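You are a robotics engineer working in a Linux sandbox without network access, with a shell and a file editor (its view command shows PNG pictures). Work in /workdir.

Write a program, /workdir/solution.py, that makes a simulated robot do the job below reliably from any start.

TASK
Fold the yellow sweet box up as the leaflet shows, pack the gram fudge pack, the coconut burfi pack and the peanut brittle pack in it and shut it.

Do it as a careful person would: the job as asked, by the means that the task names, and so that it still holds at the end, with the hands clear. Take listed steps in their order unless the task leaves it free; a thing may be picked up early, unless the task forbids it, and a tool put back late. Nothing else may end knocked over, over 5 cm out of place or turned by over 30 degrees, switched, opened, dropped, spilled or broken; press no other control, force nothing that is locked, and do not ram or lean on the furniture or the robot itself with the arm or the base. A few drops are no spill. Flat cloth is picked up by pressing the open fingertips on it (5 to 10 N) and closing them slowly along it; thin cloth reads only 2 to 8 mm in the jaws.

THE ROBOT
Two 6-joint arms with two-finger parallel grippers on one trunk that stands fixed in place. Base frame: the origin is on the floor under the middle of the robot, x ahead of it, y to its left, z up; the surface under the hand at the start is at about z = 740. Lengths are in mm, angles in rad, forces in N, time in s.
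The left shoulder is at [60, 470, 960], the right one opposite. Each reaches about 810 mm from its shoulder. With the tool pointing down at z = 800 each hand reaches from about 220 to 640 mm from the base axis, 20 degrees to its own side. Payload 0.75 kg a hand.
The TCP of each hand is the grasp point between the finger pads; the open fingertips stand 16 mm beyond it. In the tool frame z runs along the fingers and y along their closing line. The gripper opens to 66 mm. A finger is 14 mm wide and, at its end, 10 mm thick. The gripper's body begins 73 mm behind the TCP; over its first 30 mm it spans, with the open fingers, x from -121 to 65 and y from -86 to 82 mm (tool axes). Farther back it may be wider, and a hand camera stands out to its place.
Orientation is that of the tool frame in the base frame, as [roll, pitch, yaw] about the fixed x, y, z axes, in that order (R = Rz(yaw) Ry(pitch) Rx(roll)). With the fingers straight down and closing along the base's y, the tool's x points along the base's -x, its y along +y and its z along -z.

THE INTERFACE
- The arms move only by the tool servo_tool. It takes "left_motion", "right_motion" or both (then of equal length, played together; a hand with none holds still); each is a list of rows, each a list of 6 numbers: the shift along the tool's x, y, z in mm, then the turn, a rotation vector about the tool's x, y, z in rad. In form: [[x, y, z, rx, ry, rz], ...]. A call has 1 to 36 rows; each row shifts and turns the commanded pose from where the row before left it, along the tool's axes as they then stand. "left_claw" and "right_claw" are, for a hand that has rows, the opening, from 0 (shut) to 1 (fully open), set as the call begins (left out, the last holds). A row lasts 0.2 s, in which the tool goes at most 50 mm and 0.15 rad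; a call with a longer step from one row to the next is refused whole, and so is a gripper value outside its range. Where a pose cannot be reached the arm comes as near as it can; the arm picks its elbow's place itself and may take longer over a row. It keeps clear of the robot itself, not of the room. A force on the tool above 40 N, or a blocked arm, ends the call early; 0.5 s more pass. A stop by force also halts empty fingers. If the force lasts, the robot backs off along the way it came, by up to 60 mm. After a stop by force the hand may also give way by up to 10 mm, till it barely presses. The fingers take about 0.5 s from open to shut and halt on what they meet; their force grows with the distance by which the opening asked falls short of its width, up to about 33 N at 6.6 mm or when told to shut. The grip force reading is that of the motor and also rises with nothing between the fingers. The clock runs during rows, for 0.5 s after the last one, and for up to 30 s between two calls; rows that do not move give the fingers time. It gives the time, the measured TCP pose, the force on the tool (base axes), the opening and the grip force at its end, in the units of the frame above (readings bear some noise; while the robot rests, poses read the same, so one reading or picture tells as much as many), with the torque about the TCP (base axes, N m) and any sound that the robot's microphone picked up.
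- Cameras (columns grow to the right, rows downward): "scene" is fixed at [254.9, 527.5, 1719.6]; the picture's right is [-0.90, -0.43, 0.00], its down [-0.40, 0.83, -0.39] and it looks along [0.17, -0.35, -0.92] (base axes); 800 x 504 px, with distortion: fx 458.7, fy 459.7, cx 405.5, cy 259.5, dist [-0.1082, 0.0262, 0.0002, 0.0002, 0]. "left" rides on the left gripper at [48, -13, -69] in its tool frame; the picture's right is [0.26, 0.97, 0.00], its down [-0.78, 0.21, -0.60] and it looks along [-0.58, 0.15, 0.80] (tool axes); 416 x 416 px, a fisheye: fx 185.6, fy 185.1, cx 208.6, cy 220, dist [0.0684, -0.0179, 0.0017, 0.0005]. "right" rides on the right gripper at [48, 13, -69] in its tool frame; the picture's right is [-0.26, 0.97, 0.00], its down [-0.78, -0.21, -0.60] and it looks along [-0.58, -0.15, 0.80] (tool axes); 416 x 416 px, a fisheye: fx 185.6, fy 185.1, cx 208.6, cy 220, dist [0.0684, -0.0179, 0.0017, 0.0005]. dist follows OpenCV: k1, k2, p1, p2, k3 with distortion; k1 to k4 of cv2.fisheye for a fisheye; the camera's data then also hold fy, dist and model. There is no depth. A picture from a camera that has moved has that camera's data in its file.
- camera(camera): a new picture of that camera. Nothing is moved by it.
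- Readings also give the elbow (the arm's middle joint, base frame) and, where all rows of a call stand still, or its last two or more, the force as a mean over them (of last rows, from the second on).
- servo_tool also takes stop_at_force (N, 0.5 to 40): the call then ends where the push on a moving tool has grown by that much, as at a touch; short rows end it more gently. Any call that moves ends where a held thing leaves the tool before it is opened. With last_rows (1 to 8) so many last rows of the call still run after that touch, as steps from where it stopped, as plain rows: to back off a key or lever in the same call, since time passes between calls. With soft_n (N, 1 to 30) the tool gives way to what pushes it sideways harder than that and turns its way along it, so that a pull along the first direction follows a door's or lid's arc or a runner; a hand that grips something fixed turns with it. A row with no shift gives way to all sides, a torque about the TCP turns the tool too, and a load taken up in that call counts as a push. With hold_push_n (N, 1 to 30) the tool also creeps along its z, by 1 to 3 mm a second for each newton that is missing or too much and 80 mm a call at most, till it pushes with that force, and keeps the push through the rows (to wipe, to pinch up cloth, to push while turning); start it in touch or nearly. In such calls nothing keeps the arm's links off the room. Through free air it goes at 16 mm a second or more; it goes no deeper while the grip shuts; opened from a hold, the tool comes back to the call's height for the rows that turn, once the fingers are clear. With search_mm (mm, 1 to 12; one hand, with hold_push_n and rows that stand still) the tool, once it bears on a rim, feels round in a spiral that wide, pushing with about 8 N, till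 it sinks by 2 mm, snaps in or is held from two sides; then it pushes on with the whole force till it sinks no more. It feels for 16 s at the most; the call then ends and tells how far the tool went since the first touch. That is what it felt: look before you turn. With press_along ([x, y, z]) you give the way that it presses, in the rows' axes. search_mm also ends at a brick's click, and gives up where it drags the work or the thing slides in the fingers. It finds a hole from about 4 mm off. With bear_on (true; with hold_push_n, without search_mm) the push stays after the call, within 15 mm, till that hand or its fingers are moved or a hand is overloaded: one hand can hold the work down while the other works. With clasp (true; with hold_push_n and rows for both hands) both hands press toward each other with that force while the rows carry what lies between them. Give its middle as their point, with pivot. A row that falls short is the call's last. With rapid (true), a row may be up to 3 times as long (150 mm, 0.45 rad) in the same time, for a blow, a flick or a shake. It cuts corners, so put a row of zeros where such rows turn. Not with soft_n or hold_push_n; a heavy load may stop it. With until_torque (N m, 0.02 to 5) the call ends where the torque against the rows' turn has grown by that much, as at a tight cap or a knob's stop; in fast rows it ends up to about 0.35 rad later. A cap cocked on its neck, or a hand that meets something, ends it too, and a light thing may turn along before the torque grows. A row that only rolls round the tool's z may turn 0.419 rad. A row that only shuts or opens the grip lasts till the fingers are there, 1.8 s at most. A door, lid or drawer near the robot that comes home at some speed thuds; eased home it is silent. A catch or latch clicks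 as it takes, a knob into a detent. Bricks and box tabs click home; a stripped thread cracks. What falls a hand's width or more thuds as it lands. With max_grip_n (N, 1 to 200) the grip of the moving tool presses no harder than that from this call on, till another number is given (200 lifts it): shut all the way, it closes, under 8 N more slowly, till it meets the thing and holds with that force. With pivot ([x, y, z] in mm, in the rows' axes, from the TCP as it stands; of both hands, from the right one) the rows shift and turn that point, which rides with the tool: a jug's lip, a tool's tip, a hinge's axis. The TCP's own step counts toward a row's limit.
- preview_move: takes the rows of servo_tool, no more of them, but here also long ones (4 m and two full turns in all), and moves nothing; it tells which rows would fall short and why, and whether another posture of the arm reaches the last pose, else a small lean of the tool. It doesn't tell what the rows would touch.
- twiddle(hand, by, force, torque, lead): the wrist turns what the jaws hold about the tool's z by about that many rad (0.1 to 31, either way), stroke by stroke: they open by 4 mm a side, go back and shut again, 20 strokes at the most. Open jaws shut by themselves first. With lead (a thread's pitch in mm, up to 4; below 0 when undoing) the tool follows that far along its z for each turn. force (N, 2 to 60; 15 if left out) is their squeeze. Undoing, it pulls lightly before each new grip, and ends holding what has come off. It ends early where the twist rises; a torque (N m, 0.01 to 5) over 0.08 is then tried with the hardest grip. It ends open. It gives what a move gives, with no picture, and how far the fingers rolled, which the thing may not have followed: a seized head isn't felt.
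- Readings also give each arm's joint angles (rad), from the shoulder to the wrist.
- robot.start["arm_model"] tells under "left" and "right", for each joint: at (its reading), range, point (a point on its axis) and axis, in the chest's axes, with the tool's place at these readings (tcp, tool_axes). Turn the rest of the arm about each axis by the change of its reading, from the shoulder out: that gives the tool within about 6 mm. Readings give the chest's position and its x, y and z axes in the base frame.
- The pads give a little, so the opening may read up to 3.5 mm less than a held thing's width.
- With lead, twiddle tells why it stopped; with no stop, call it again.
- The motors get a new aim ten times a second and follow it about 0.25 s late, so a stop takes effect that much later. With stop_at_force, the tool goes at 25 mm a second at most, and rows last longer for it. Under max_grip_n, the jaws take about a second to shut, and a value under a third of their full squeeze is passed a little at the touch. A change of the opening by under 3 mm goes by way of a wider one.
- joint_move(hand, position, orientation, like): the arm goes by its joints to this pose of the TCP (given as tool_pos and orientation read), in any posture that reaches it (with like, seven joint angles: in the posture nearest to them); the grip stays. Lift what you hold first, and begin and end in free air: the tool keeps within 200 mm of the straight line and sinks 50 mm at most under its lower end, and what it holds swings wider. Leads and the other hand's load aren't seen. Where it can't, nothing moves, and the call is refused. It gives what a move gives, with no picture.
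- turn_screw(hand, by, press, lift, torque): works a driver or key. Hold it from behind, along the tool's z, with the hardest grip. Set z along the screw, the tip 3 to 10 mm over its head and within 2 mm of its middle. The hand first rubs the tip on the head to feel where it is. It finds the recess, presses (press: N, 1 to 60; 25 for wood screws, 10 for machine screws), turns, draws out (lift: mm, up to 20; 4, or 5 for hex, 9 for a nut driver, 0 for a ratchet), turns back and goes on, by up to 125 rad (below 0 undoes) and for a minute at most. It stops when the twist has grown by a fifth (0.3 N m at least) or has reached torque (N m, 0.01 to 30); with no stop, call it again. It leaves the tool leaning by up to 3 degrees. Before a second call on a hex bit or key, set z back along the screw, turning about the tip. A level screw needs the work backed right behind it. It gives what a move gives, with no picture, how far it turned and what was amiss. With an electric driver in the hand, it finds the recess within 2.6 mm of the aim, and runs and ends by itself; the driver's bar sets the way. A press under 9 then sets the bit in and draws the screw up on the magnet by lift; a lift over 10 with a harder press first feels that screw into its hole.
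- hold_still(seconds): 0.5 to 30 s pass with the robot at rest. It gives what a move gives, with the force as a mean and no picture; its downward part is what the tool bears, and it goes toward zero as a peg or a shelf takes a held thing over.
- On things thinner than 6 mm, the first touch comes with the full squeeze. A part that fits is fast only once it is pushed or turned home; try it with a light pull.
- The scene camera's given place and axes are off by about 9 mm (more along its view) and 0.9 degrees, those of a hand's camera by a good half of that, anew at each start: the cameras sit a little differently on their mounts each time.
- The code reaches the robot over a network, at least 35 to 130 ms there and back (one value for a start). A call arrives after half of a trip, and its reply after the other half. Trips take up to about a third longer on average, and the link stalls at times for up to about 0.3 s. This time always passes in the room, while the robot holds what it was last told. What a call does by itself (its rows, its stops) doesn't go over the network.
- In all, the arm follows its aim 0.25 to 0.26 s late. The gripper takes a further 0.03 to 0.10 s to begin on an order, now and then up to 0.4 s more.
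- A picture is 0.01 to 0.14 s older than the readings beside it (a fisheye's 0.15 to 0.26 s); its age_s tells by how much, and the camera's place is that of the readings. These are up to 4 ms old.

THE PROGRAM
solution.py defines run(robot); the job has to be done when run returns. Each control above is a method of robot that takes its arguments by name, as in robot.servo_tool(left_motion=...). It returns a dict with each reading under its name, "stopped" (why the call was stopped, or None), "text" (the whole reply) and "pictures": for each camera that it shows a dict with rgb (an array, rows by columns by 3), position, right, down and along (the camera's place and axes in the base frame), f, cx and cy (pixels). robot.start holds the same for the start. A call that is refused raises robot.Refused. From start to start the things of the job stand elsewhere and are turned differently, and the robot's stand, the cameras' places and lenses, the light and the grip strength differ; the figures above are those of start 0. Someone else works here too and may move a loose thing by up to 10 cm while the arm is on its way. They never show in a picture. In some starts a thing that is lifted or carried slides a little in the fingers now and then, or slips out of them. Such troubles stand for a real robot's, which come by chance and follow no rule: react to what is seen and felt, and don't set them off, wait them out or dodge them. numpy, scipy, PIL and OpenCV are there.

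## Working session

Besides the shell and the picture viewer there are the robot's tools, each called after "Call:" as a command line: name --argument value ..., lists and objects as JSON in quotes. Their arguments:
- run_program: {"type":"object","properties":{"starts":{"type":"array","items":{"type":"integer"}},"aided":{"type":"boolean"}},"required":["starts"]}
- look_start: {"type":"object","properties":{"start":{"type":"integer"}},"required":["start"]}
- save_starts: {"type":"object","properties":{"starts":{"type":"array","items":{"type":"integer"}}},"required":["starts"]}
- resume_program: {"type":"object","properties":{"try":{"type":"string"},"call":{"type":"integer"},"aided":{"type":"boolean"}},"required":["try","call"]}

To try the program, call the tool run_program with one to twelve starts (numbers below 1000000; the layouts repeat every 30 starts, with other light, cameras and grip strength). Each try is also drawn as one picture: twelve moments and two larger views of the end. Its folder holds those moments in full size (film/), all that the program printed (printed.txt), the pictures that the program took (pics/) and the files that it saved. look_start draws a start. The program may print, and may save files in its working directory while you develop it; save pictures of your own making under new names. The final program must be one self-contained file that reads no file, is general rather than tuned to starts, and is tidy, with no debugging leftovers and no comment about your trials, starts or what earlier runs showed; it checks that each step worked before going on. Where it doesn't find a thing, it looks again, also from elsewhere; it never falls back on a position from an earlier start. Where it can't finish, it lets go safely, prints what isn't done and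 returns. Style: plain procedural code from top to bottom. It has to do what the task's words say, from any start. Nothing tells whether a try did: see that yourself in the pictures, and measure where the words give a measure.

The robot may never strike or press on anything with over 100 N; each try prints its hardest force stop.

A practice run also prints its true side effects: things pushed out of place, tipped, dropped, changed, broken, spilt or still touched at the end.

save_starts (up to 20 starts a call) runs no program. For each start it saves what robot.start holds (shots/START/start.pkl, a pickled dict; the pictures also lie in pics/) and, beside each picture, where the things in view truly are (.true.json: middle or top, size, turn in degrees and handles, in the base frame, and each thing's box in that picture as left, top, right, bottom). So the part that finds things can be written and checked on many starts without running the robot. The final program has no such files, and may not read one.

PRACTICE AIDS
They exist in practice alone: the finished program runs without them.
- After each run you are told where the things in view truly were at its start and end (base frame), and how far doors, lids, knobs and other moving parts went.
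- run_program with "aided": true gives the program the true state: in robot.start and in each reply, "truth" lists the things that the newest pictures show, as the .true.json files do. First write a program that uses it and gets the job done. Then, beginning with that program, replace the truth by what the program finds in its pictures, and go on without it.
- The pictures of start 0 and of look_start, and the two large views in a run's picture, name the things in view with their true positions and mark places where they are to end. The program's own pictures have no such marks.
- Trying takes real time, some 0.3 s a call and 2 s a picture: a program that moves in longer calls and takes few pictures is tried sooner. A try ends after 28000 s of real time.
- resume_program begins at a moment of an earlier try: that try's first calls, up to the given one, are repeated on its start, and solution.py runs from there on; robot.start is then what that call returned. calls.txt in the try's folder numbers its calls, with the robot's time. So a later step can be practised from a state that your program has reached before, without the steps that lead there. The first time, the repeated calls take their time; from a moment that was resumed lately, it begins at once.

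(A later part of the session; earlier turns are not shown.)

```bash
cd /workdir && cat src/e_track.py
```

```text
# ---------------------------------------------------------------- following the box in pictures

def describe_panels():
    """A map of the flat blank's panels, each panel's outline, and points along all cut edges and creases."""
    chart, outlines, edges = np.full((700, 700), -1, np.int16), [], []
    for i, name in enumerate(NAMES):
        corners = PANELS[name][3]
        cv2.fillPoly(chart, [np.round(corners[:, ::-1] + 350).astype(np.int32)], i)
        outlines.append(np.vstack([np.linspace(a, b, int(np.linalg.norm(b - a) / 20) + 1, endpoint=False)
                                   for a, b in zip(corners, np.roll(corners, -1, 0))]))
    for i, name in enumerate(NAMES):
        corners = PANELS[name][3]
        for point, tangent, out in zip(*edge_samples(np.vstack([corners, corners[:1]]), 5.0)):
            beyond = chart[tuple(np.round(point + 2 * out + 350).astype(int)[:2])]
            if beyond < 0 or PANELS[NAMES[beyond]][0] != name:
                is_crease = beyond >= 0 and NAMES[beyond] == PANELS[name][0]
                edges.append([*point[:2], CARD / 2, 1, *tangent, 0, i, is_crease])
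    slots = [[x, s * y, CARD / 2, 1, 0, 1, 0, 0, 0, 0] for x, s, y in product((-90.5, 90.5), (-1, 1), range(21, 43, 4))]
    edges = np.array(edges + slots)
    owners = np.concatenate([[i] * len(outline) for i, outline in enumerate(outlines)])
    rim = np.column_stack([np.vstack(outlines), np.tile([CARD / 2, 1], (len(owners), 1))])
    return chart, (rim, owners), edges[:, :4], edges[:, 4:8], edges[:, 8].astype(int), edges[:, 9] > 0


CHART, RIM, EDGE_POINT, EDGE_TANGENT, EDGE_PANEL, EDGE_IS_CREASE = describe_panels()


def state_poses(state):
    """The panels' poses for a state: the box's x, y and yaw, then the angle of each crease."""
    return panel_poses(flat_pose(*state[:3]), state[3:])


def placed(poses, points, owners):
    return np.einsum("nij,nj->ni", poses[owners, :3], points)


def in_sight(eye, poses, points):
    """Which points no panel hides from the eye."""
    axes, origins = poses[1:, :3, :3], poses[1:, None, :3, 3]
    ends, start = (points - origins) @ axes, (eye - origins) @ axes
    share = (CARD / 2 - start[..., 2]) / (ends[..., 2] - start[..., 2] + 1e-9)
    hit = np.clip(start[..., :2] + share[..., None] * (ends - start)[..., :2] + 350.5, 0, 699).astype(int)
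    on_panel = CHART[hit[..., 0], hit[..., 1]] == np.arange(1, len(poses))[:, None]
    return ~np.any(on_panel & (share > 0) & (share < 0.992), axis=0)


def edge_strength(yellow, shade):
    """How much seven samples, a pixel apart across a line, look like the card's border, cut edge or crease."""
    border = np.abs(yellow[2] - yellow[4]) / 0.45 * (np.abs(yellow[0] - yellow[6]) > 0.4)
    line = np.maximum((np.minimum(shade[1], shade[5]) - shade[3]) / 0.1,
                      (np.minimum(yellow[1], yellow[5]) - yellow[3]) / 0.25)
    step = np.abs(shade[2] - shade[4]) / 0.20
    return np.maximum(border, np.maximum(line, step) * (np.minimum(yellow[0], yellow[6]) > 0.45))


def add_evidence(picture):
    """Adds to a picture where there is card, and how well each pixel fits an edge in each of eight directions."""
    votes = card_votes(picture["smooth"])
    hidden = cv2.dilate(cv2.erode((votes == 0).astype(np.uint8), np.ones((4, 4))), np.ones((10, 10))) > 0
    picture.update(camera=camera_of(picture), votes=votes * ~hidden, hidden=hidden,
                   shade=np.log(picture["smooth"][..., 1] + 15), edges=[])
    grid = np.moveaxis(np.indices(votes.shape, np.float32)[::-1], 0, -1)
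    for a in np.arange(8) * 22.5:
        normal = np.float32([cosd(a), sind(a)])
        stroke = np.outer([0, 1, 1, 1, 1, 1, 0], np.eye(7)[3])
        kernel = cv2.warpAffine(stroke, cv2.getRotationMatrix2D((3, 3), -a, 1), (7, 7))
        scans = [[cv2.remap(smooth, grid + k * normal, None, cv2.INTER_LINEAR) for k in range(-3, 4)]
                 for smooth in (cv2.filter2D(picture[key], -1, kernel / kernel.sum()) for key in ("yellow", "shade"))]
        strength = cv2.GaussianBlur(cv2.dilate(np.minimum(edge_strength(*scans), 1), np.ones((2, 2))), (0, 0), 0.8)
        picture["edges"].append((strength - 0.35) * ~hidden)
    picture["edges"] = np.array(picture["edges"])
    return picture


def edges_in(picture, state, poses):
    """The edge points that the picture should show: their numbers, pixels and normals."""
    points, camera = placed(poses, EDGE_POINT, EDGE_PANEL), picture["camera"]
    pixels = project(picture, camera, points)
    inside = np.all((pixels > 4) & (pixels < np.array(picture["votes"].shape[::-1]) - 5), axis=1)
    sharp = ~EDGE_IS_CREASE | (np.abs(state[EDGE_PANEL + 2]) > 15)
    chosen = np.flatnonzero(inside & sharp)
    chosen = chosen[in_sight(camera[:3, 3], poses, points[chosen])]
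    tangents = placed(poses, EDGE_TANGENT[chosen], EDGE_PANEL[chosen])
    along = project(picture, camera, points[chosen] + tangents) - pixels[chosen]
    return chosen, pixels[chosen], along[:, ::-1] * (1, -1) / (np.linalg.norm(along, axis=1, keepdims=True) + 1e-9)


def silhouette(picture, poses):
    mask = np.zeros(picture["votes"].shape, np.uint8)
    corners = np.round(16 * project(picture, picture["camera"], placed(poses, *RIM))).astype(np.int32)
    for i in range(len(NAMES)):
        cv2.fillPoly(mask, [corners[RIM[1] == i]], 1, shift=4)
    return mask


def likeness(pictures, state, with_edges=True):
    """How well a state explains the pictures."""
    poses, score = state_poses(state), 0.0
    for picture in pictures:
        mask = silhouette(picture, poses)
        score += cv2.mean(picture["votes"], mask)[0] * cv2.countNonZero(mask) / 15
        if with_edges:
            _, pixels, normals = edges_in(picture, state, poses)
            way = np.round(np.arctan2(normals[:, 1], normals[:, 0]) * 8 / np.pi).astype(int) % 8
            x, y = np.round(pixels).astype(int).T
            once = np.unique((x // 3 * 1000 + y // 3) * 4 + way // 2, return_index=True)[1]
            score += picture["edges"][way[once], y[once], x[once]].sum()
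    return score


def sharpen(pictures, state, expected, spread, reach):
    """Fits the state to the edges that lie within reach (pixels) of where it puts them."""
    poses, places, views = state_poses(state), np.arange(-reach, reach + 0.01, 0.5), []
    for picture in pictures:
        chosen, pixels, normals = edges_in(picture, state, poses)
        across = (np.arange(-3, 4)[:, None, None] + places)[..., None] * normals[:, None]
        scans = [np.mean([sample(picture[key], pixels[:, None] + across + k * normals[:, None, ::-1] * (1, -1))
                          for k in (-1.5, 0, 1.5)], 0) for key in ("yellow", "shade")]
        shift, height, good = peaks(edge_strength(*scans) * (1 - 0.3 * (places / reach) ** 2), places)
        pixels = pixels + normals * shift[:, None]
        good &= (height > 0.5) & (sample(picture["hidden"].astype(np.float32), pixels) == 0)
        views.append((picture, chosen[good], pixels[good], normals[good]))

    def misses(x):
        poses = state_poses(x)
        return np.concatenate([edge_misses(p, p["camera"], placed(poses, EDGE_POINT[c], EDGE_PANEL[c]), *found)
                               for p, c, *found in views] + [(x - state) / 20, 2 * (x - expected) / spread])

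    fitted = least_squares(misses, state, loss="cauchy", f_scale=0.4 * reach, max_nfev=6).x
    return np.where(spread < 1, np.clip(fitted, expected - 6, expected + 6), fitted)


def track(pictures, box, folds, worked):
    """Finds the box's place and the angles of its creases, starting from what is expected.

    Worked holds the angles expected of the creases that have just been worked on."""
    before = np.r_[box[:2, 3], yaw_of(box), [folds[name] for name in CREASES]]
    expected = np.r_[before[:3], [worked.get(name, folds[name]) for name in CREASES]]
    freedom = [0.5 if n in world["locked"] else 3 if "top" in n else 40 if n in worked else 8 for n in CREASES]
    spread = np.r_[300, 300, 100, freedom]
    units = dict(zip(CREASES, np.eye(len(before))[3:]))
    ways = [(units[name], name in worked) for name in CREASES if name not in world["locked"] and "top" not in name]
    pairs = (("back", "lid"), ("left outer", "left inner"), ("right outer", "right inner"))
    ways += [(units[a] - units[b], True) for a, b in pairs if a in worked]

    def score(state):
        sunk = max(0, TABLE - 3 - placed(state_poses(state), *RIM)[:, 2].min())
        bent_back = max(0, -50 - state[3:].min())
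        surprise = np.log1p(((state - expected) / spread) ** 2).sum()
        return likeness(pictures, state) - 4 * surprise - 5 * (sunk + bent_back)

    def scan(state, way, span, step):
        return max((state + way * d for d in sorted(np.arange(-span, span + 0.1, step), key=abs)), key=score)

    starts = [climb(lambda s: likeness(pictures, s, False), s, (16, 5)) for s in (expected, before)[:1 + bool(worked)]]
    results = []
    for state in [expected] + [climb(score, s, (3, 1)) for s in starts]:
        for way, wide in sorted(ways, key=lambda w: not w[1]):
            state = scan(state, way, 60 if wide else 24, 3)
        results.append(sharpen(pictures, state, expected, spread, 3))
    state = max(results, key=score)
    for way, _ in ways:
        state = scan(state, way, 12, 2)
    for reach in (3, 2):
        state = sharpen(pictures, state, expected, spread, reach)
    return state


def agreement(pictures, state):
    """The share of the box, as modelled and as seen, on which model and pictures agree."""
    both = either = 1
    for picture in pictures:
        mask = silhouette(picture, state_poses(state)) > 0
        near = cv2.dilate(np.uint8(mask), np.ones((41, 41))) > 0
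        both += np.sum(mask & (picture["votes"] > 0))
        either += np.sum(mask & (picture["votes"] != 0) | near & (picture["votes"] > 0))
    return both / either if both > 3000 else 0.0


def search_box(pictures, state):
    """Looks for the box all round the place where it should have been."""
    shifts = np.stack(np.meshgrid(*[np.arange(-120, 121, 40)] * 2, np.arange(-180, 180, 20)), -1).reshape(-1, 3)
    states = [np.r_[state[:3] + shift, state[3:]] for shift in shifts]
    states.sort(key=lambda s: -likeness(pictures, s, False))
    states = [climb(lambda s: likeness(pictures, s, False), s, (16, 5)) for s in states[:6]]
    return flat_pose(*max(states, key=lambda s: likeness(pictures, s))[:3])


def facing():
    """1 while the box's lid is away from the robot, -1 when the box is turned round."""
    return 1.0 if world["box"][0, 1] > 0 else -1.0


def named(part):
    """A panel's full name; without a side, that on the side of the left hand."""
    return part if part in PANELS else ("left " if facing() > 0 else "right ") + part


def angle(part):
    return world["fold"][named(part)]


def lock(**angles):
    """Notes the angles of creases that can no longer move."""
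    for part, a in angles.items():
        name = named(part.replace("_", " "))
        world["fold"][name] = a
        world["locked"].add(name)


def viewpoint(x, y, z, inward, lidward):
    """The left hand over a point of the box, given as if the box's left side faced it, and tilted by two angles."""
    yaw = np.clip(wrap(yaw_of(world["box"]) + 90 * (1 - facing())), -118, -62)
    frame = flat_pose(*np.clip(world["box"][:2, 3], (300, 150), (490, 440)), yaw)
    along = (np.tan(np.radians(inward)), facing() * np.tan(np.radians(lidward)), -1)
    q = joints_for("left", frame @ tool_at((x, facing() * y, z), tool_axes(along, (0, -1, 0))))
    q[5] += 2 * np.pi * (q[5] < -2)
    return forward("left", np.clip(q, JOINT_LOW + 0.12, JOINT_HIGH - 0.12))


def stand_by():
    swing("left", viewpoint(-85, -75, 200, 0, 15), grip=OPENING)


def look_round(higher):
    """Pictures of the box from above and from its side."""
    flat = angle("back") < 30
    stand_by()
    pictures = []
    for p in (viewpoint(-70, 40 if flat else -75, 205 + higher, 8, 17),
              viewpoint(-205, 110 if flat else 20, 180 + higher, 33, 0)):
        swing("left", p, grip=OPENING)
        pictures.append(add_evidence(look("left")))
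    stand_by()
    realign()
    return pictures


def observe(**expected):
    """Looks at the box and notes its place and angles. Names the creases just worked on and their expected angles."""
    worked = {named(name.replace("_", " ")): a for name, a in expected.items()}
    world["locked"] -= set(worked)
    before = dict(world["fold"])
    world["fold"].update(worked)
    for higher, enough in ((0, 0.75), (40, 0.72), (70, 0.65)):
        pictures, box = look_round(higher), world["box"]
        state = track(pictures, box, before, worked)
        if agreement(pictures, state) < 0.8:
            other = track(pictures, search_box(pictures, state), before, worked)
            state = max(state, other, key=lambda s: agreement(pictures, s))
        if agreement(pictures, state) > 0.6:
            world["box"] = flat_pose(*state[:3])
            world["fold"].update({name: a for name, a in zip(CREASES, state[3:]) if name not in world["locked"]})
            if agreement(pictures, state) > enough and np.linalg.norm((world["box"] - box)[:2, 3]) < 60:
                return pictures
    raise Trouble("the box is no longer recognised")


# ---------------------------------------------------------------- finding the packs

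PACKS = ("gram fudge", "coconut burfi", "peanut brittle")
PACK = np.array([95.0, 42.0, 18.0])
PACK_HEIGHT = TABLE + 12
CORNERS = np.array([(x, y, z) for z in (0.5, -0.5) for x, y in ((-0.5, -0.5), (0.5, -0.5), (0.5, 0.5), (-0.5, 0.5))])


def pack_colour(picture, name):
    """How much each pixel has the pack's colour (orange, pink or green), judged against the wood of the table."""
    def chroma(rgb):
        return np.log((rgb[..., ::2] + 10) / (rgb[..., 1:2] + 10))

    table = top_view(picture, picture["smooth"], np.arange(280, 620, 8.0), np.arange(-220, 560, 8.0))
    wood = table[(table[..., 0] > 80) & (yellowness(table) < 0.3) & (table[..., 0] > 1.25 * table[..., 2])]
    if len(wood) < 50:
        return np.zeros_like(picture["bright"])
    red, blue = np.moveaxis(chroma(picture["smooth"]) - np.median(chroma(wood), 0), -1, 0)
    colour = {"gram fudge": np.minimum((red - 0.04) / 0.12, (-blue - 0.05) / 0.2) * (picture["yellow"] < 0.45),
              "coconut burfi": np.minimum((red + blue - 0.15) / 0.25, (blue - 0.1) / 0.1),
              "peanut brittle": np.minimum((-red - 0.27) / 0.15, (0.2 - blue) / 0.1)}[name]
    return cv2.morphologyEx(np.clip(colour, 0, 1) * (picture["bright"] > 45), cv2.MORPH_CLOSE, np.ones((3, 3)))


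def pack_fit(pictures, colours, pack, on_outline=6.0):
    """How much of its colour a pack's outline encloses, and how sharply the colour ends there."""
    total = 0.0
    for picture, colour in zip(pictures, colours):
        hull = cv2.convexHull(np.float32(project(picture, camera_of(picture), apply(pack, CORNERS * PACK))))[:, 0]
        mask = cv2.fillConvexPoly(np.zeros(colour.shape, np.uint8), np.int32(16 * hull), 255, cv2.LINE_AA, 4)
        total += np.vdot(mask, colour) / 255
        for a, b in zip(hull, np.roll(hull, -1, 0)):
            line, out = np.linspace(a, b, 20), 2 * unit(b - a)[::-1] * (1, -1)
            fall = sample(colour, line - out) - sample(colour, line + out)
            total += on_outline * np.linalg.norm(b - a) * fall.mean()
    return total


def lengthwise_shift(pictures, colours, pack):
    """How far along its length the pack lies from where it is thought to be."""
    shifts = sorted(range(-24, 25, 2), key=abs)
    return max(shifts, key=lambda shift: pack_fit(pictures, colours, pack @ pose((shift, 0, 0))))


def find_pack(pictures, name, near=None):
    """Searches the table, or the part of it near a pose, for a pack. Returns its pose, or None."""
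    colours = [pack_colour(picture, name) for picture in pictures]
    xs, ys = np.arange(180, 740, 3.0), np.arange(-330, 620, 3.0)
    if near is not None:
        xs, ys = near[:2, 3:] + np.arange(-150, 150, 3.0)
    unhidden = [np.float32((p["bright"] > 75) & (p["yellow"] < 0.45)) for p in pictures]
    coloured, seen = (sum(top_view(p, image, xs, ys, PACK_HEIGHT + 5) for p, image in zip(pictures, images))
                      for images in (colours, unhidden))
    *place, score = match_shape(coloured / np.maximum(seen, 1.3), xs, ys, (CORNERS * PACK)[:4, :2], range(0, 180, 10))
    if score < (0.2 if near is None else 0.15):
        return None
    place = climb(lambda s: pack_fit(pictures, colours, flat_pose(*s, PACK_HEIGHT), 0), np.array(place), (4, 2))
    rough = flat_pose(*place, PACK_HEIGHT)
    place[:2] += lengthwise_shift(pictures, colours, rough) * rough[:2, 0]
    place = climb(lambda s: pack_fit(pictures, colours, flat_pose(*s, PACK_HEIGHT)), place, (2, 1))
    return flat_pose(*place, PACK_HEIGHT)


def find_packs(names):
    """Looks over the table, from one place after another, until these packs are found."""
    pictures = [look("scene")]
    lookouts = {"right": [(380, -150, 1000), (450, -260, 1000)], "left": [(340, 170, 1040), (330, 400, 1080)]}
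    for hand, positions in lookouts.items():
        for position in positions:
            swing(hand, downward(hand, position, 18 * (hand == "right")), grip=OPENING)
            pictures.append(look(hand))
        if hand == "right":
            park(hand)
        found = {name: find_pack(pictures, name) for name in names}
        if all(pack is not None for pack in found.values()):
            return found
    raise Trouble("a pack was not found")
```

```bash
cd /workdir && cat src/h_job.py
```

```text
# ---------------------------------------------------------------- where to work

FLAP_SPOT = (225, 0)
RIGHT_SPOTS = ((220, 40), (215, -30), (140, 45), (125, 105), (125, -95))
HOME = flat_pose(400, 340, -65)


def footprint(box, **folds):
    """Points on the outline of the parts of the box that are low enough to touch the tray."""
    points = placed(panel_poses(box, [folds.get(name, world["fold"][name]) for name in CREASES]), *RIM)
    return points[points[:, 2] < TABLE + 25]


def tray_gap(points):
    """How far these points stay from the tray, which reaches a little beyond the packs as they first lay."""
    return min((np.abs(apply(inverse(pack), points)[:, :2]) - (70, 45)).max(1).min() for pack in world["tray"])


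def room_round(box, **folds):
    """How far the box stays from tray, basket and leaflet, under whose edge the flat card may slip a little."""
    points = footprint(box, **folds)
    return min(tray_gap(points), leaflet_gap(points) + 10, world["basket"] - points[:, 1].max())


def plan_places():
    """The places for raising the back wall, the front wall and the first side, clear of the tray and in reach."""
    def trouble(box, **folds):
        stretch = distance_from("right", apply(box, (*FLAP_SPOT, 0)))
        crowding = apply(box, (-330, 0, 0))[1] - world["basket"]
        return 3 * max(0, 8 - room_round(box, **folds)) + 2 * max(0, stretch - 700) + 0.5 * max(0, crowding)

    def far_cost(box):
        return trouble(box, back=90) + 0.4 * abs(yaw_of(box) + 87) + 0.05 * abs(box[1, 3] - 310)

    def near_cost(box):
        detour = np.linalg.norm(box[:2, 3] - (max(328, world["edge"] + 40), far[1, 3]))
        return trouble(box) + sum(trouble(b, back=90) for b in between(box, far, 3)) + 0.05 * detour

    ys = range(245, 400, 5)
    far = min((flat_pose(min(max(353 - yaw, world["edge"] + 158), 458), y, yaw)
               for y in ys for yaw in range(-87, -112, -4)), key=far_cost)
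    near = min((flat_pose(x, y, -87) for x in (312, 320, 328, 338) for y in ys), key=near_cost)
    return near, far, flat_pose(min(460, 670 + 2 * yaw_of(far)), far[1, 3], yaw_of(far))


def turned_place():
    """A place for the box turned round, with its finished side in reach of the right hand."""
    def cost(box):
        stretch = 0.06 - room_in_joints("right", [corner_hold(box)])
        return (3 * max(0, 14 - tray_gap(footprint(box))) + 500 * max(0, stretch)
                + max(0, world["edge"] + 55 - box[0, 3]) + 0.1 * np.linalg.norm(box[:2, 3] - (360, 210)))

    return min((flat_pose(x, y, 65) for x in range(330, 371, 5) for y in range(200, 281, 5)), key=cost)


def free_spots():
    """Spots on the table, clear of tray and box, that both hands reach; the best come first."""
    def cost(spot):
        to_box = np.linalg.norm(footprint(world["box"])[:, :2] - spot, axis=1).min()
        return (3 * max(0, 65 - tray_gap([(*spot, TABLE)])) + max(0, 115 - to_box)
                + 0.3 * max(distance_from("left", spot) + 120, distance_from("right", spot)))

    xs = range(int(max(320, world["edge"] + 60)), 500, 20)
    return sorted(((x, y) for x in xs for y in range(-20, 200, 20)), key=cost)[:10]


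def is_at(goal, tolerance=(12, 12, 5)):
    return np.all(np.abs([*(world["box"] - goal)[:2, 3], wrap(yaw_of(world["box"]) - yaw_of(goal))]) < tolerance)


def slide_toward(goal):
    """Slides the box toward a place with both hands, as far as the right one reaches.

    Where that is not far, the left hand alone first shifts the box. The left fingers creep over the card as they
    drag it, so on the narrow side flap they go only part of a long way."""
    def plan(box, margin=0):
        """How many tenths of the way both hands can go, and with which spot under the right one."""
        way = [box] + between(box, goal, 10)
        clear = [room_round(b) > least_room for b in way]

        def tenths(spot):
            points = [apply(b, (*spot, CARD)) for b in way]
            good = [free and p[0] > 303 + spare and room_in_joints("right", [pressing_pose("right", p)]) > spare / 600
                    for free, p, spare in zip(clear, points, np.linspace(margin, 0, 11))]
            return (good + [False]).index(False) - 1

        spot = max(RIGHT_SPOTS if flat else RIGHT_SPOTS[:2], key=tenths)
        return tenths(spot), spot, way

    let_go_of_box()
    here, flat = world["box"], angle("back") < 30
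    least_room = min(0, room_round(goal), room_round(here)) - 6
    count, spot, way = plan(here)
    left_spot = (0, 200) if flat else (-231, np.interp(here[0, 3], (310, 380), (32, -25)))
    if not flat:
        swing("left", pressing_pose("left", apply(here, (-255, -30, 110))), grip=0)
    if count < 7:
        shifts = [pose((x - here[0, 3], y - here[1, 3], 0)) @ here
                  for x in goal[0, 3] + np.arange(-20, 81, 20) for y in range(200, 420, 20)]
        shifted = max(shifts, key=lambda b: plan(b, 12)[0] - np.linalg.norm((b - here)[:2, 3]) / 100)
        if count < 2 or plan(shifted, 12)[0] > count + 2:
            pin("left", left_spot, 8)
            slide(["left"], shifted)
            return observe()
    if not flat:
        travel = np.linalg.norm(apply(goal, (*left_spot, 0)) - apply(here, (*left_spot, 0)))
        count = int(min(count, 35 * (58 - left_spot[1]) / travel))
    pin("right", spot, 8)
    pin("left", left_spot, 8)
    slide(HANDS, way[count])
    return observe()


def let_go_of_box():
    if world["push"]["right"].any():
        let_up("right", 30)


def hold_box():
    """Makes sure that the right hand holds the box down: by the flat right side, or later by the finished corner."""
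    for _ in range(3):
        if facing() > 0:
            goal, tolerance = pressing_pose("right", apply(world["box"], (*FLAP_SPOT, CARD))), 22
        else:
            goal, tolerance = corner_hold(world["box"]), 13
        if world["push"]["right"].any() and np.linalg.norm((true_pose("right") - goal)[:3, 3]) < tolerance:
            return
        let_go_of_box()
        if facing() > 0:
            pin("right", FLAP_SPOT, 17, OPENING)
        else:
            hold_corner()
        observe()


# ---------------------------------------------------------------- the job

def repeat(action, until, tries=3, held=True):
    """Does something until it has worked. Returns whether it has."""
    for count in range(tries):
        if held and not until():
            hold_box()
        if until():
            return True
        world["try"] = count
        action()
    return until()


def require(worked, complaint):
    if not worked:
        raise Trouble(complaint)


def move_box(goal, tolerance):
    repeat(lambda: slide_toward(goal), lambda: is_at(goal, tolerance), 12, held=False)
    require(is_at(goal, 2 * np.array(tolerance)), "the box could not be slid to where the hands reach it")


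def turn_box(goal, turn):
    let_go_of_box()
    park("right")
    start = yaw_of(world["box"])
    require(repeat(lambda: carry_box(goal, turn - wrap(yaw_of(world["box"]) - start - turn / 2) - turn / 2),
                   lambda: is_at(goal, (14, 14, 8)), 4, held=False), "the box could not be turned round")


def fetch_box():
    """Carries the box back to where it is packed and shut, if it has been pushed far from there."""
    if not is_at(HOME, (45, 45, 16)):
        turn_box(HOME, 0)


def raise_walls():
    near, far, farther = plan_places()
    move_box(near, (12, 12, 5))
    for _ in range(4):
        if angle("back") < 15:
            repeat(lift_wing, lambda: angle("wing") > 30, 8)
            require(angle("wing") > 20, "the lid could not be lifted off the table")
        if repeat(overfold_back_wall, lambda: angle("back") > 85, 1):
            break
    require(angle("back") > 76, "the back wall does not stay up")
    for onward in (0, 0, 12, 12, 20):
        move_box(pose((min(onward, 464 - far[0, 3]), 0, 0)) @ far, (10 if angle("front") < 30 else 25, 14, 7))
        repeat(lift_front_wall, lambda: angle("front") > 15, 1)
        if angle("front") > 7 and repeat(overfold_front_wall, lambda: angle("front") > 84, 1):
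            break
    require(angle("front") > 76, "the front wall does not stay up")
    move_box(farther, (14, 14, 6))


def fold_side():
    """Folds the near side: its ears in, its outer wall up, its inner wall over and into the slots, then its wing."""
    def stands():
        return angle("outer") > 80

    for ear in ("back ear", "front ear", "back ear"):
        require(repeat(lambda: fold_in(ear), lambda: angle(ear) > 68), f"the {named(ear)} does not stay folded")
    approach = wing_grasp(angle("back"), angle("lid"), angle("wing")) @ pose((0, 0, -75))
    if facing() > 0 and room_in_joints("left", [approach]) > 0.04:
        repeat(nudge_back_wall, lambda: angle("back") > 80, 1)
    clicks = world["clicks"]
    for _ in range(4):
        require(repeat(lift_flap, lambda: flap_point(*flap_angles(), 70.4)[2] > 21, 8), "a side could not be lifted")
        require(repeat(raise_flap, lambda: angle("outer") > 33 and flap_angles()[2] > 60), "a side could not be raised")
        repeat(nudge_front_wall, lambda: facing() < 0 or angle("front") > 87.5, 1)
        repeat(crease_wall_top, stands, 1)
        repeat(nudge_front_wall, lambda: facing() < 0 or angle("front") > 87.5, 1)
        if repeat(roll_side, stands, 1):
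            hold_box()
            seat_side(22)
            repeat(lambda: seat_side(26), lambda: world["clicks"] > clicks or not stands(), 1)
        if stands():
            break
    require(stands(), "a side wall does not stay folded")
    lock(outer=90, top=94, inner=86, front_ear=90, back_ear=90)
    repeat(lambda: fold_in("wing", 155), lambda: angle("wing") > 85, 2)


def fold_box():
    survey()
    world["packs"] = find_packs(PACKS)
    world["tray"] = list(world["packs"].values())
    observe()
    raise_walls()
    fold_side()
    turn_box(turned_place(), -180)
    fold_side()
    lock(front=86)
    turn_box(HOME, 180)


def pack_box():
    for name, slot in zip(PACKS, (-1, 1, 0)):
        for _ in range(8):
            if world["packs"][name] is None:
                world["packs"][name] = find_pack(observe(), name, world["box"])
            if world["packs"][name] is None:
                world["packs"].update(find_packs([name]))
            if lies_in_box(world["packs"][name]):
                break
            fetch_box()
            if not put_in(name, slot):
                bring_nearer(name, free_spots())
        require(lies_in_box(world["packs"][name]), f"the {name} pack could not be put in the box")


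def shut_box():
    for again in (False, True, True, True):
        if angle("lid") < 25:
            fetch_box()
            for wing in ("left wing", "right wing"):
                if again or angle(wing) < 91:
                    fold_in(wing, 145)
                repeat(lambda: fold_in(wing, 145), lambda: angle(wing) > 86, 2, held=False)
            require(repeat(bend_tuck, lambda: angle("tuck") > 30, held=False), "the tuck flap does not stay bent")
        shut_lid()
        if angle("lid") + angle("back") > 175:
            return
    raise Trouble("the lid does not stay shut")


def clear_hands():
    """Lets go of everything and parks both hands."""
    for hand in HANDS:
        press(hand, (0, 0, 0))
        set_grip(hand, OPENING, max_grip_n=200)
        for clear in (raised(aimed_pose(hand), 90), aimed_pose(hand) @ pose((0, 0, -60))):
            if room_in_joints(hand, between(aimed_pose(hand), clear, 4)) > 0:
                move(hand, clear)
                break
        park(hand)


def run(robot):
    start_arms(robot)
    steps = [("folding the box", fold_box), ("packing it", pack_box), ("shutting it", shut_box)]
    try:
        while steps:
            steps[0][1]()
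            steps.pop(0)
    except (Trouble, robot.Refused) as trouble:
        print(f"Not done: {', '.join(text for text, _ in steps)}, because {trouble}.")
    clear_hands()
```

```bash
cd /workdir && cat src/f_fold.py
```

```text
# ---------------------------------------------------------------- basic moves

PRESSING_EDGE = {"left": (0, -PAD, TIP), "right": (7, 0, TIP)}


def set_down(hand, p, grip, force, spot=(0, 0, TIP)):
    """Brings the fingertips down on a flat surface and leans on it."""
    swing(hand, raised(p @ pose((0, 0, -50)), 15), grip=grip)
    move(hand, raised(p, 6))
    settle(hand)
    move(hand, p, step=3)
    press(hand, -force * UP, spot)


def let_up(hand, distance):
    """Stops pressing and withdraws: the left hand straight up, the right along its fingers."""
    press(hand, (0, 0, 0))
    lifted = raised(aimed_pose(hand), 15)
    move(hand, lifted, raised(lifted, distance) if hand == "left" else lifted @ pose((0, 0, -distance)))


def pressing_pose(hand, point):
    """How a hand presses on a point. The right slants as far as its reach needs.

    The nearer its shoulder, the stiffer the left arm: it then aims higher and trails its fingers, lest they wedge."""
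    distance = distance_from(hand, point)
    if hand == "left":
        axes = tool_axes(leaning(180, np.interp(distance, (320, 500), (28, 0))), (-1, 0, 0))
        return tool_at(point + 0.025 * (370 - distance) * UP, axes, PRESSING_EDGE[hand])
    heading = heading_from(hand, point) + np.interp(point[0], (290, 360), (20, 0))
    axes = tool_axes(leaning(heading, np.interp(distance, (630, 712), (28, 44))), leaning(heading + 90, 90))
    return tool_at(point, axes, PRESSING_EDGE[hand])


def pin(hand, spot, force, grip=0.0):
    """Pins a spot of the flat card to the table."""
    set_down(hand, pressing_pose(hand, apply(world["box"], (*spot, CARD))), grip, force, PRESSING_EDGE[hand])
    world["pinned"][hand] = np.r_[spot, apply(true_pose(hand), PRESSING_EDGE[hand])[2] - TABLE]


def slide(hands, goal, force=8.0):
    """Slides the card under the pinning fingertips toward the goal."""
    def way(hand, boxes, lag=0):
        return [joints_for(hand, pressing_pose(hand, apply(box, world["pinned"][hand]) + lag)) for box in boxes]

    def way_left(hand, box):
        return (apply(box, world["pinned"][hand]) - apply(true_pose(hand), world["spot"][hand])) * (1, 1, 0)

    boxes = between(world["box"], goal, steps_between(world["box"], goal, 8.0, 0.03))
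    for hand in hands:
        press(hand, force * (0.2 * way_left(hand, goal) / max(np.linalg.norm(way_left(hand, goal)), 40) - UP))
    if play({hand: way(hand, boxes) for hand in hands}):
        play({hand: way(hand, [goal] * 4, np.clip(way_left(hand, goal), -12, 12)) for hand in hands})
        for hand in hands:
            world["push"][hand] = -force * UP
        play({hand: way(hand, [goal] * 3) for hand in hands})
    world["box"] = min(boxes, key=lambda box: np.linalg.norm(way_left("left", box)))
    for hand in hands:
        let_up(hand, 120 if hand == "left" else 20)


def finger_on(name, along, bulk):
    """The pose of the shut fingers as a function of where their leading edge is, out from a crease and above it.

    The hand's bulky side points along the box's direction bulk."""
    frame = crease(name, along, **FLAT)
    axes = tool_axes(-UP, np.cross(UP, frame[:3, :3].T @ world["box"][:3, :3] @ bulk))
    leading = -axes[0] * (7, PAD, 0) + (0, 0, TIP)

    def finger(x, z, tilt=0.0):
        return frame @ tool_at((x, 0, z - CARD / 2), rot_y(np.radians(tilt)) @ axes, leading)

    return finger


def crease_up(name, along, length, bulk, top, push=4.0, tilts=(-5, 0, -8)):
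    """Lifts a flat panel so far that it stays clear of the table.

    The shut fingers push against its edge, which clings to them as they rise. Each try tilts them differently."""
    frame, finger = crease(name, along, **FLAT), finger_on(name, along, bulk)
    tilt = tilts[world["try"] % len(tilts)]
    set_down("left", finger(length + 6, 0.3, tilt), 0, 2)
    press("left", -2 * UP - push * frame[:3, 0])
    move("left", finger(length - 2, -0.7, tilt), step=2)
    world["push"]["left"] = -push * frame[:3, 0]
    move("left", *[finger((length - 2) * cosd(a), (length - 2) * sind(a), tilt * (1 - a / top))
                   for a in range(2, top + 1, 2)])
    world["push"]["left"] = np.zeros(3)
    pause(3)
    move("left", finger(length + 15, length * sind(top)), step=10)
    move("left", raised(aimed_pose("left"), 90))


def wing_grasp(wall, lid, wing):
    frame = folded(crease("left wing", 174, back=wall, lid=lid), wing)
    return frame @ tool_at((32, 0, 0), tool_axes((-cosd(20), sind(20), 0), UP), (0, 0, 7))


def lift_wing():
    crease_up("left wing", 205, 64.4, (0, 1, 0), 52)
    observe(wing=36)


def lead_back_wall(stages):
    """Takes the left wing in the jaws and leads back wall, lid and wing through stages: their angles and a wait."""
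    start = (angle("back"), angle("lid"), max(angle("wing"), 52 - 1.3 * angle("back")))
    aside = apply(world["box"], (-185, 20, 160))
    swing("left", pose(aside, wing_grasp(*start)[:3, :3]), grip=46)
    move("left", wing_grasp(*start) @ pose((0, 0, -75)), wing_grasp(*start) @ pose((0, 0, -50)))
    settle("left")
    move("left", wing_grasp(*start), step=8)
    set_grip("left", 0)
    for *goal, wait in stages if gap("left") > 0.9 else ():
        count = int(np.abs(np.subtract(goal, start)).max() / 4) + 2
        move("left", *[wing_grasp(*turns) for turns in np.linspace(start, goal, count)[1:]])
        if wait:
            pause(wait)
        start = goal
    set_grip("left", 46)
    clear = aimed_pose("left") @ pose((0, 0, -75))
    move("left", clear, pose(aside, clear[:3, :3]))


def overfold_back_wall():
    """Folds the back wall well over and holds it there, so that it springs back to upright."""
    rising = [stage for stage in ((45, 0, 40, 0), (90, -10, 15, 0)) if stage[0] > angle("back") + 20]
    lead_back_wall(rising + [(140, -28, -28, 0), (155, -38, -38, 3), (161, -41, -41, 3), (167, -44, -42, 8),
                             (120, -15, -20, 0), (90, 8, 5, 0)])
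    observe(back=89, lid=0, wing=-8, left_back_ear=-36, right_back_ear=-36)


def nudge_back_wall():
    lead_back_wall([(98, 0, angle("wing"), 2)])
    observe(back=88)


def behind_front_wall(a):
    """The pose in which the shut fingers hold the front wall at this angle from outside."""
    finger = finger_on("front", 60, (-1, 0, 0))
    if a < 90:
        return finger(72 * cosd(a), max(3, 72 * sind(a) - 16))
    radius = np.interp(a, (90, 150), (56, 48))
    return finger(radius * cosd(a) + CARD / 2, radius * sind(a) + CARD, np.interp(a, (90, 150), (0, 12)))


def lift_front_wall():
    crease_up("front", 86, 72.2, (-1, 0, 0), 50, 3.0, (0,))
    observe(front=15)


def overfold_front_wall(peak=149):
    """Pushes the raised front wall well over and holds it there, so that it springs back to upright."""
    now = angle("front")
    start = pose(-15 * world["box"][:3, 1]) @ behind_front_wall(now)
    swing("left", raised(start, 70), grip=0)
    move("left", start)
    settle("left")
    world["push"]["left"] = np.interp(now, (10, 20), (1.5, 0)) * world["box"][:3, 1]
    way = [behind_front_wall(a) for a in np.linspace(now, peak, 20)]
    if move("left", *way[:5], step=10):
        world["push"]["left"] = np.zeros(3)
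        move("left", *way[5:], step=10)
    press("left", -14 * UP, (0, 0, TIP))
    pause(10)
    press("left", (0, 0, 0))
    move("left", *map(behind_front_wall, np.linspace(peak, 65, 9)), raised(behind_front_wall(65), 80))
    observe(front=90, left_front_ear=-20, right_front_ear=-20)


def fold_in(part, peak=152):
    """Pushes an ear or a wing well over and holds it there.

    The push is low down, where it hardly tips the wall or the lid that bears it. The hand's place along the
    crease, its tilt and its heading go from a first to a last value."""
    name = named(part)
    first, last, reach = {"front ear": ((-77, 44, -5), (-81, 42, 12), 44), "back ear": ((86, 55, 3), (96, 48, 38), 48),
                          "wing": ((196, 60, 0), (196, 62, 28), 48)}.get(part, ((200, 45, 90), (200, 45, 90), 48))

    def behind(a, away, radius=reach):
        along, tilt, heading = (np.interp(a, (45, 140), pair) for pair in zip(first, last))
        heading = 90 - facing() * (90 - max(heading, least))
        axes = tool_axes(leaning(heading, tilt), leaning(heading + 90, 90))
        return tool_at(apply(folded(crease(name, along), a), (radius, 0, -away)), world["box"][:3, :3] @ axes)

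    now = min(angle(part), 80)
    for least in range(first[2], first[2] + 30, 4):
        start = behind(now, 26, 72)
        if room_in_joints("left", [start, start @ pose((0, 0, -70))]) > 0.05:
            break
    if part != name:
        swing("left", pose(apply(world["box"], (-220 * facing(), -40, 150)), start[:3, :3]), grip=0)
        move("left", start @ pose((0, 0, -70)))
    else:
        swing("left", start @ pose((0, 0, -70)), grip=0)
    move("left", start, behind(now, 24), step=12)
    move("left", *[behind(a, np.interp(a, (60, 120), (11, 7))) for a in np.linspace(now, peak, 20)], step=10)
    pause(10)
    way_back = [behind(a, 8, reach - 2) for a in (130, 110, 90, 70)]
    move("left", *way_back, way_back[-1] @ pose((0, 0, -110)))
    observe(**{name: 90})


def flap_point(outer, top, total, along_inner):
    """A point on the outside of the inner wall, in the frame of the side's crease."""
    def ray(a):
        return np.array([cosd(a), 0, sind(a)])
    return 72.5 * ray(outer) + 5.8 * ray(outer + top) + along_inner * ray(total) + CARD / 2 * ray(total - 90)


def flap_angles():
    outer, top, inner = map(angle, ("outer", "top", "inner"))
    return outer, top, outer + top + inner


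def lift_flap():
    crease_up(named("top"), -10, 76.2, (-facing(), 0, 0), 56)
    observe(outer=2, inner=30)


def raise_flap():
    """The slanting fingers reach under the lifted inner wall, close to its crease, and lead the outer wall up."""
    frame, axes = crease(named("outer"), -40), tool_axes(leaning(180, 26), leaning(270, 90))

    def under(outer):
        total = outer + np.interp(outer, (0, 35), (68, 45))
        return frame @ tool_at(flap_point(outer, 0, total, 18), axes, (-7, 0, TIP))

    now = max(0, angle("outer") - 8)
    start = pose(78 * frame[:3, 0]) @ under(now)
    swing("left", raised(start, 90), grip=0)
    move("left", raised(start, 8))
    settle("left")
    move("left", start, step=9)
    for first in (now + 5, now + 18):
        if move("left", *map(under, np.linspace(first, 85, 17)), step=9):
            break
    pause(8)
    way_back = [under(a) for a in (75, 65, 55, 45, 35)]
    move("left", *way_back, way_back[-1] @ pose((0, 0, -80)))
    observe(outer=47, inner=40)


def nudge_front_wall():
    start = pose(-15 * world["box"][:3, 1]) @ behind_front_wall(min(angle("front"), 85))
    swing("left", raised(start, 70), grip=0)
    move("left", start)
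    settle("left")
    move("left", behind_front_wall(96), step=4)
    move("left", start, raised(start, 90))
    observe(front=90)


def side_tool(tilt):
    """The frame of the side's crease, and in it the axes of a hand that leans outward by tilt."""
    along, lean = (-32, 19) if facing() > 0 else (-12, 0)
    closing = np.array([cosd(tilt), 0, -sind(tilt)])
    axes = tool_axes(np.cross((0, 1, 0), closing) * cosd(lean) - (0, sind(lean), 0), closing)
    return crease(named("outer"), along), axes


def crease_wall_top():
    """The shut fingers push the side upright just above its upper creases and press the strip between them flat.

    Where the inner wall already hangs over, they lead the side up by its ridge."""
    tip = (7 * (facing() > 0), -PAD, TIP)

    def finger(point, tilt):
        frame, axes = side_tool(tilt)
        return frame @ tool_at(point, axes, tip)

    inward = -side_tool(0)[0][:3, 0]
    outer, _, total = flap_angles()
    stages, across = [(25, 170, 6, 4), (45, 180, 0, 8), (70, 180, 0, 11), (80, 180, 0, 13), (85, 180, 0, 16)], 0.0
    if total - outer < 92:
        way = [finger(flap_point(*state, 10), tilt)
               for *state, tilt in np.linspace((*flap_angles(), 38), (91, 8, 145, 12), 12)]
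        swing("left", pose(-60 * inward + 70 * UP) @ way[0], grip=0)
        move("left", pose(-10 * inward) @ way[0])
        settle("left")
        move("left", *way, step=6)
    else:
        angles = np.linspace(outer, 91, 9)
        way = [finger(flap_point(a, 50, a + 92, 9), 98 - a) for a in angles]
        swing("left", way[0] @ pose((0, 0, -80)), grip=0)
        move("left", way[0] @ pose((0, 0, -10)))
        settle("left")
        move("left", way[0], step=4)
        for a, p in zip(angles, way):
            world["push"]["left"], world["spot"]["left"] = 7 * (cosd(a) * inward - sind(a) * UP) + inward, np.array(tip)
            move("left", p, step=4, turn=0.05, parts=2)
        stages, across = stages[1:], 1.0
    for top, total, tilt, down in stages:
        miss = miss_of("left")
        if down > 13 and miss[2] < -0.5:
            break
        across += 0.2 * (2 - miss @ inward)
        press("left", np.clip(across, -1, 2) * inward - down * UP, tip)
        move("left", finger(flap_point(91, top, total, 10), tilt), step=3, turn=0.05)
    pause(6)
    press("left", (0, 0, 0))
    move("left", raised(aimed_pose("left"), 70))
    observe(outer=51, top=44, inner=max(32, flap_angles()[2] - outer - 40))


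def roll_side():
    """One finger pushes the outer wall upright, the other the inner wall over, and the jaws shut on both."""
    def fork(point, tilt, width=OPENING):
        frame, axes = side_tool(tilt)
        return frame @ tool_at(point, axes, (0, width / 2, TIP))

    def on_outer(a, off=0.0):
        return np.array([58 * cosd(a) + off * sind(a), 0, 58 * sind(a) - off * cosd(a)])

    inward = -side_tool(0)[0][:3, 0]
    outer, top, total = flap_angles()
    tilt = next((t for t in range(46, 70, 2) if np.dot(
        on_outer(outer, 7) + OPENING * np.array([-cosd(t), 0, sind(t)]) - flap_point(outer, top, total, 0),
        (sind(total), 0, -cosd(total))) > 0), 70)
    start = fork(on_outer(outer, 7), tilt)
    swing("left", raised(start @ pose((0, 0, -70)), 40), grip=OPENING)
    move("left", start @ pose((0, 0, -60)))
    settle("left")
    move("left", start, *[fork(on_outer(a, 1), t) for a, t in np.linspace((outer, tilt), (91, 46), 10)], step=8)
    press("left", 0.5 * inward, (0, 0, TIP))
    last = (58, 46, OPENING)
    for top, total, along_inner, tilt in ((55, 190, 24, 38), (62, 202, 27, 31), (69, 214, 30, 24), (76, 226, 33, 17),
                                          (83, 238, 38, 10), (90, 246, 48, 3)):
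        touch = flap_point(90, top, total, along_inner)
        width = (CARD / 2 - touch[0]) / cosd(tilt)
        stage = (touch[2] - width * sind(tilt), tilt, width)
        for height, tilt, width in np.linspace(last, stage, int((last[2] - width) / 5) + 2)[1:]:
            move("left", fork((CARD / 2, 0, height), tilt, width), grip=width, step=6)
        last = stage
    world["push"]["left"] = np.zeros(3)
    clicks = world["clicks"]
    for height in (26, 19):
        move("left", fork((CARD / 2, 0, height), 0, 20), grip=20, step=3, max_grip_n=200)
        move("left", fork((CARD / 2, 0, height + 1), 0, 7), grip=0, step=3, wait=5, max_grip_n=28)
        if gap("left") < 11:
            break
    set_grip("left", 0, wait=5, max_grip_n=10)
    for force, deeper in ((10, 1), (15, 3), (19, 5), (21, 8), (21, 12)) if gap("left") < 11 else ():
        if press("left", -force * UP) and world["clicks"] == clicks:
            move("left", fork((CARD / 2, 0, height - deeper), -1, 7), step=2)
        if world["clicks"] > clicks or not world["push"]["left"].any():
            break
    press("left", (0, 0, 0))
    set_grip("left", 36, max_grip_n=200)
    move("left", aimed_pose("left") @ pose((0, 0, -100)))
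    observe(outer=90, top=82, inner=98)


def seat_side(force):
    """Presses on the side wall's top, so that its tabs sit deep in their slots."""
    frame, axes = side_tool(-5)
    set_down("left", frame @ tool_at((-7, 0, 73.5), axes, (7 * (facing() > 0), 0, TIP)), 0, force)
    let_up("left", 70)
    observe(top=90, inner=90)


def carry_box(goal, turn):
    """Takes the box by its front wall to a new place; it turns the way that is nearest to turn (degrees)."""
    here, lift = world["box"], 20
    turn += wrap(yaw_of(goal) - yaw_of(here) - turn)
    (x0, x1), (y0, y1) = np.array([here[:2, 3], goal[:2, 3]]).T
    boxes = [flat_pose(np.interp(t, (0, 0.3, 0.7, 1), (x0, max(x1, 365), max(x1, 365), x1)),
                       np.interp(t, (0, 0.1, 0.5, 1), (y0, y0 + lift, y0 + lift, y1)),
                       yaw_of(here) + t * turn, TABLE + lift) for t in np.linspace(0, 1, 31)]
    wall = inverse(here) @ folded(crease("front"), angle("front"))
    grasps = [wall @ tool_at((45, 0, 0), tool_axes((-1, 0, 0), (0, 0, s))) for s in (1, -1)]
    grasp = max(grasps, key=lambda g: room_in_joints("left", [box @ g for box in boxes]))
    swing("left", raised(here @ grasp, 110), grip=40)
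    move("left", raised(here @ grasp, 45))
    settle("left")
    move("left", here @ grasp, step=10)
    set_grip("left", 0)
    if gap("left") > 0.9:
        if move("left", *[box @ grasp for box in boxes], goal @ grasp, step=12, carrying=True):
            settle("left")
        there = true_pose("left") @ inverse(grasp)
        world["box"] = flat_pose(*there[:2, 3], yaw_of(there))
    set_grip("left", 40)
    move("left", raised(aimed_pose("left"), 110))
    observe()


def corner_hold(box):
    """The pose in which the right hand's open fingers lie across the front corner, one on each wall."""
    s = np.sign(box[0, 1])
    heading = 90 + 52 * s
    middle = (68 * s, -31 - 72.2 * cosd(angle("front")), 73)
    return box @ tool_at(middle, tool_axes(leaning(heading, 72), leaning(heading + 90, 90)), (7, 0, TIP - 12))


def hold_corner():
    """Leans the right hand on the corner; where that makes it slide and tip the box, it goes back by as much."""
    goal = corner_hold(world["box"])
    set_down("right", goal, OPENING, 14, (7, 0, TIP - 12))
    slip = (true_pose("right") - goal)[:3, 3] * (1, 1, 0)
    move("right", pose(-slip) @ goal, step=2)
```

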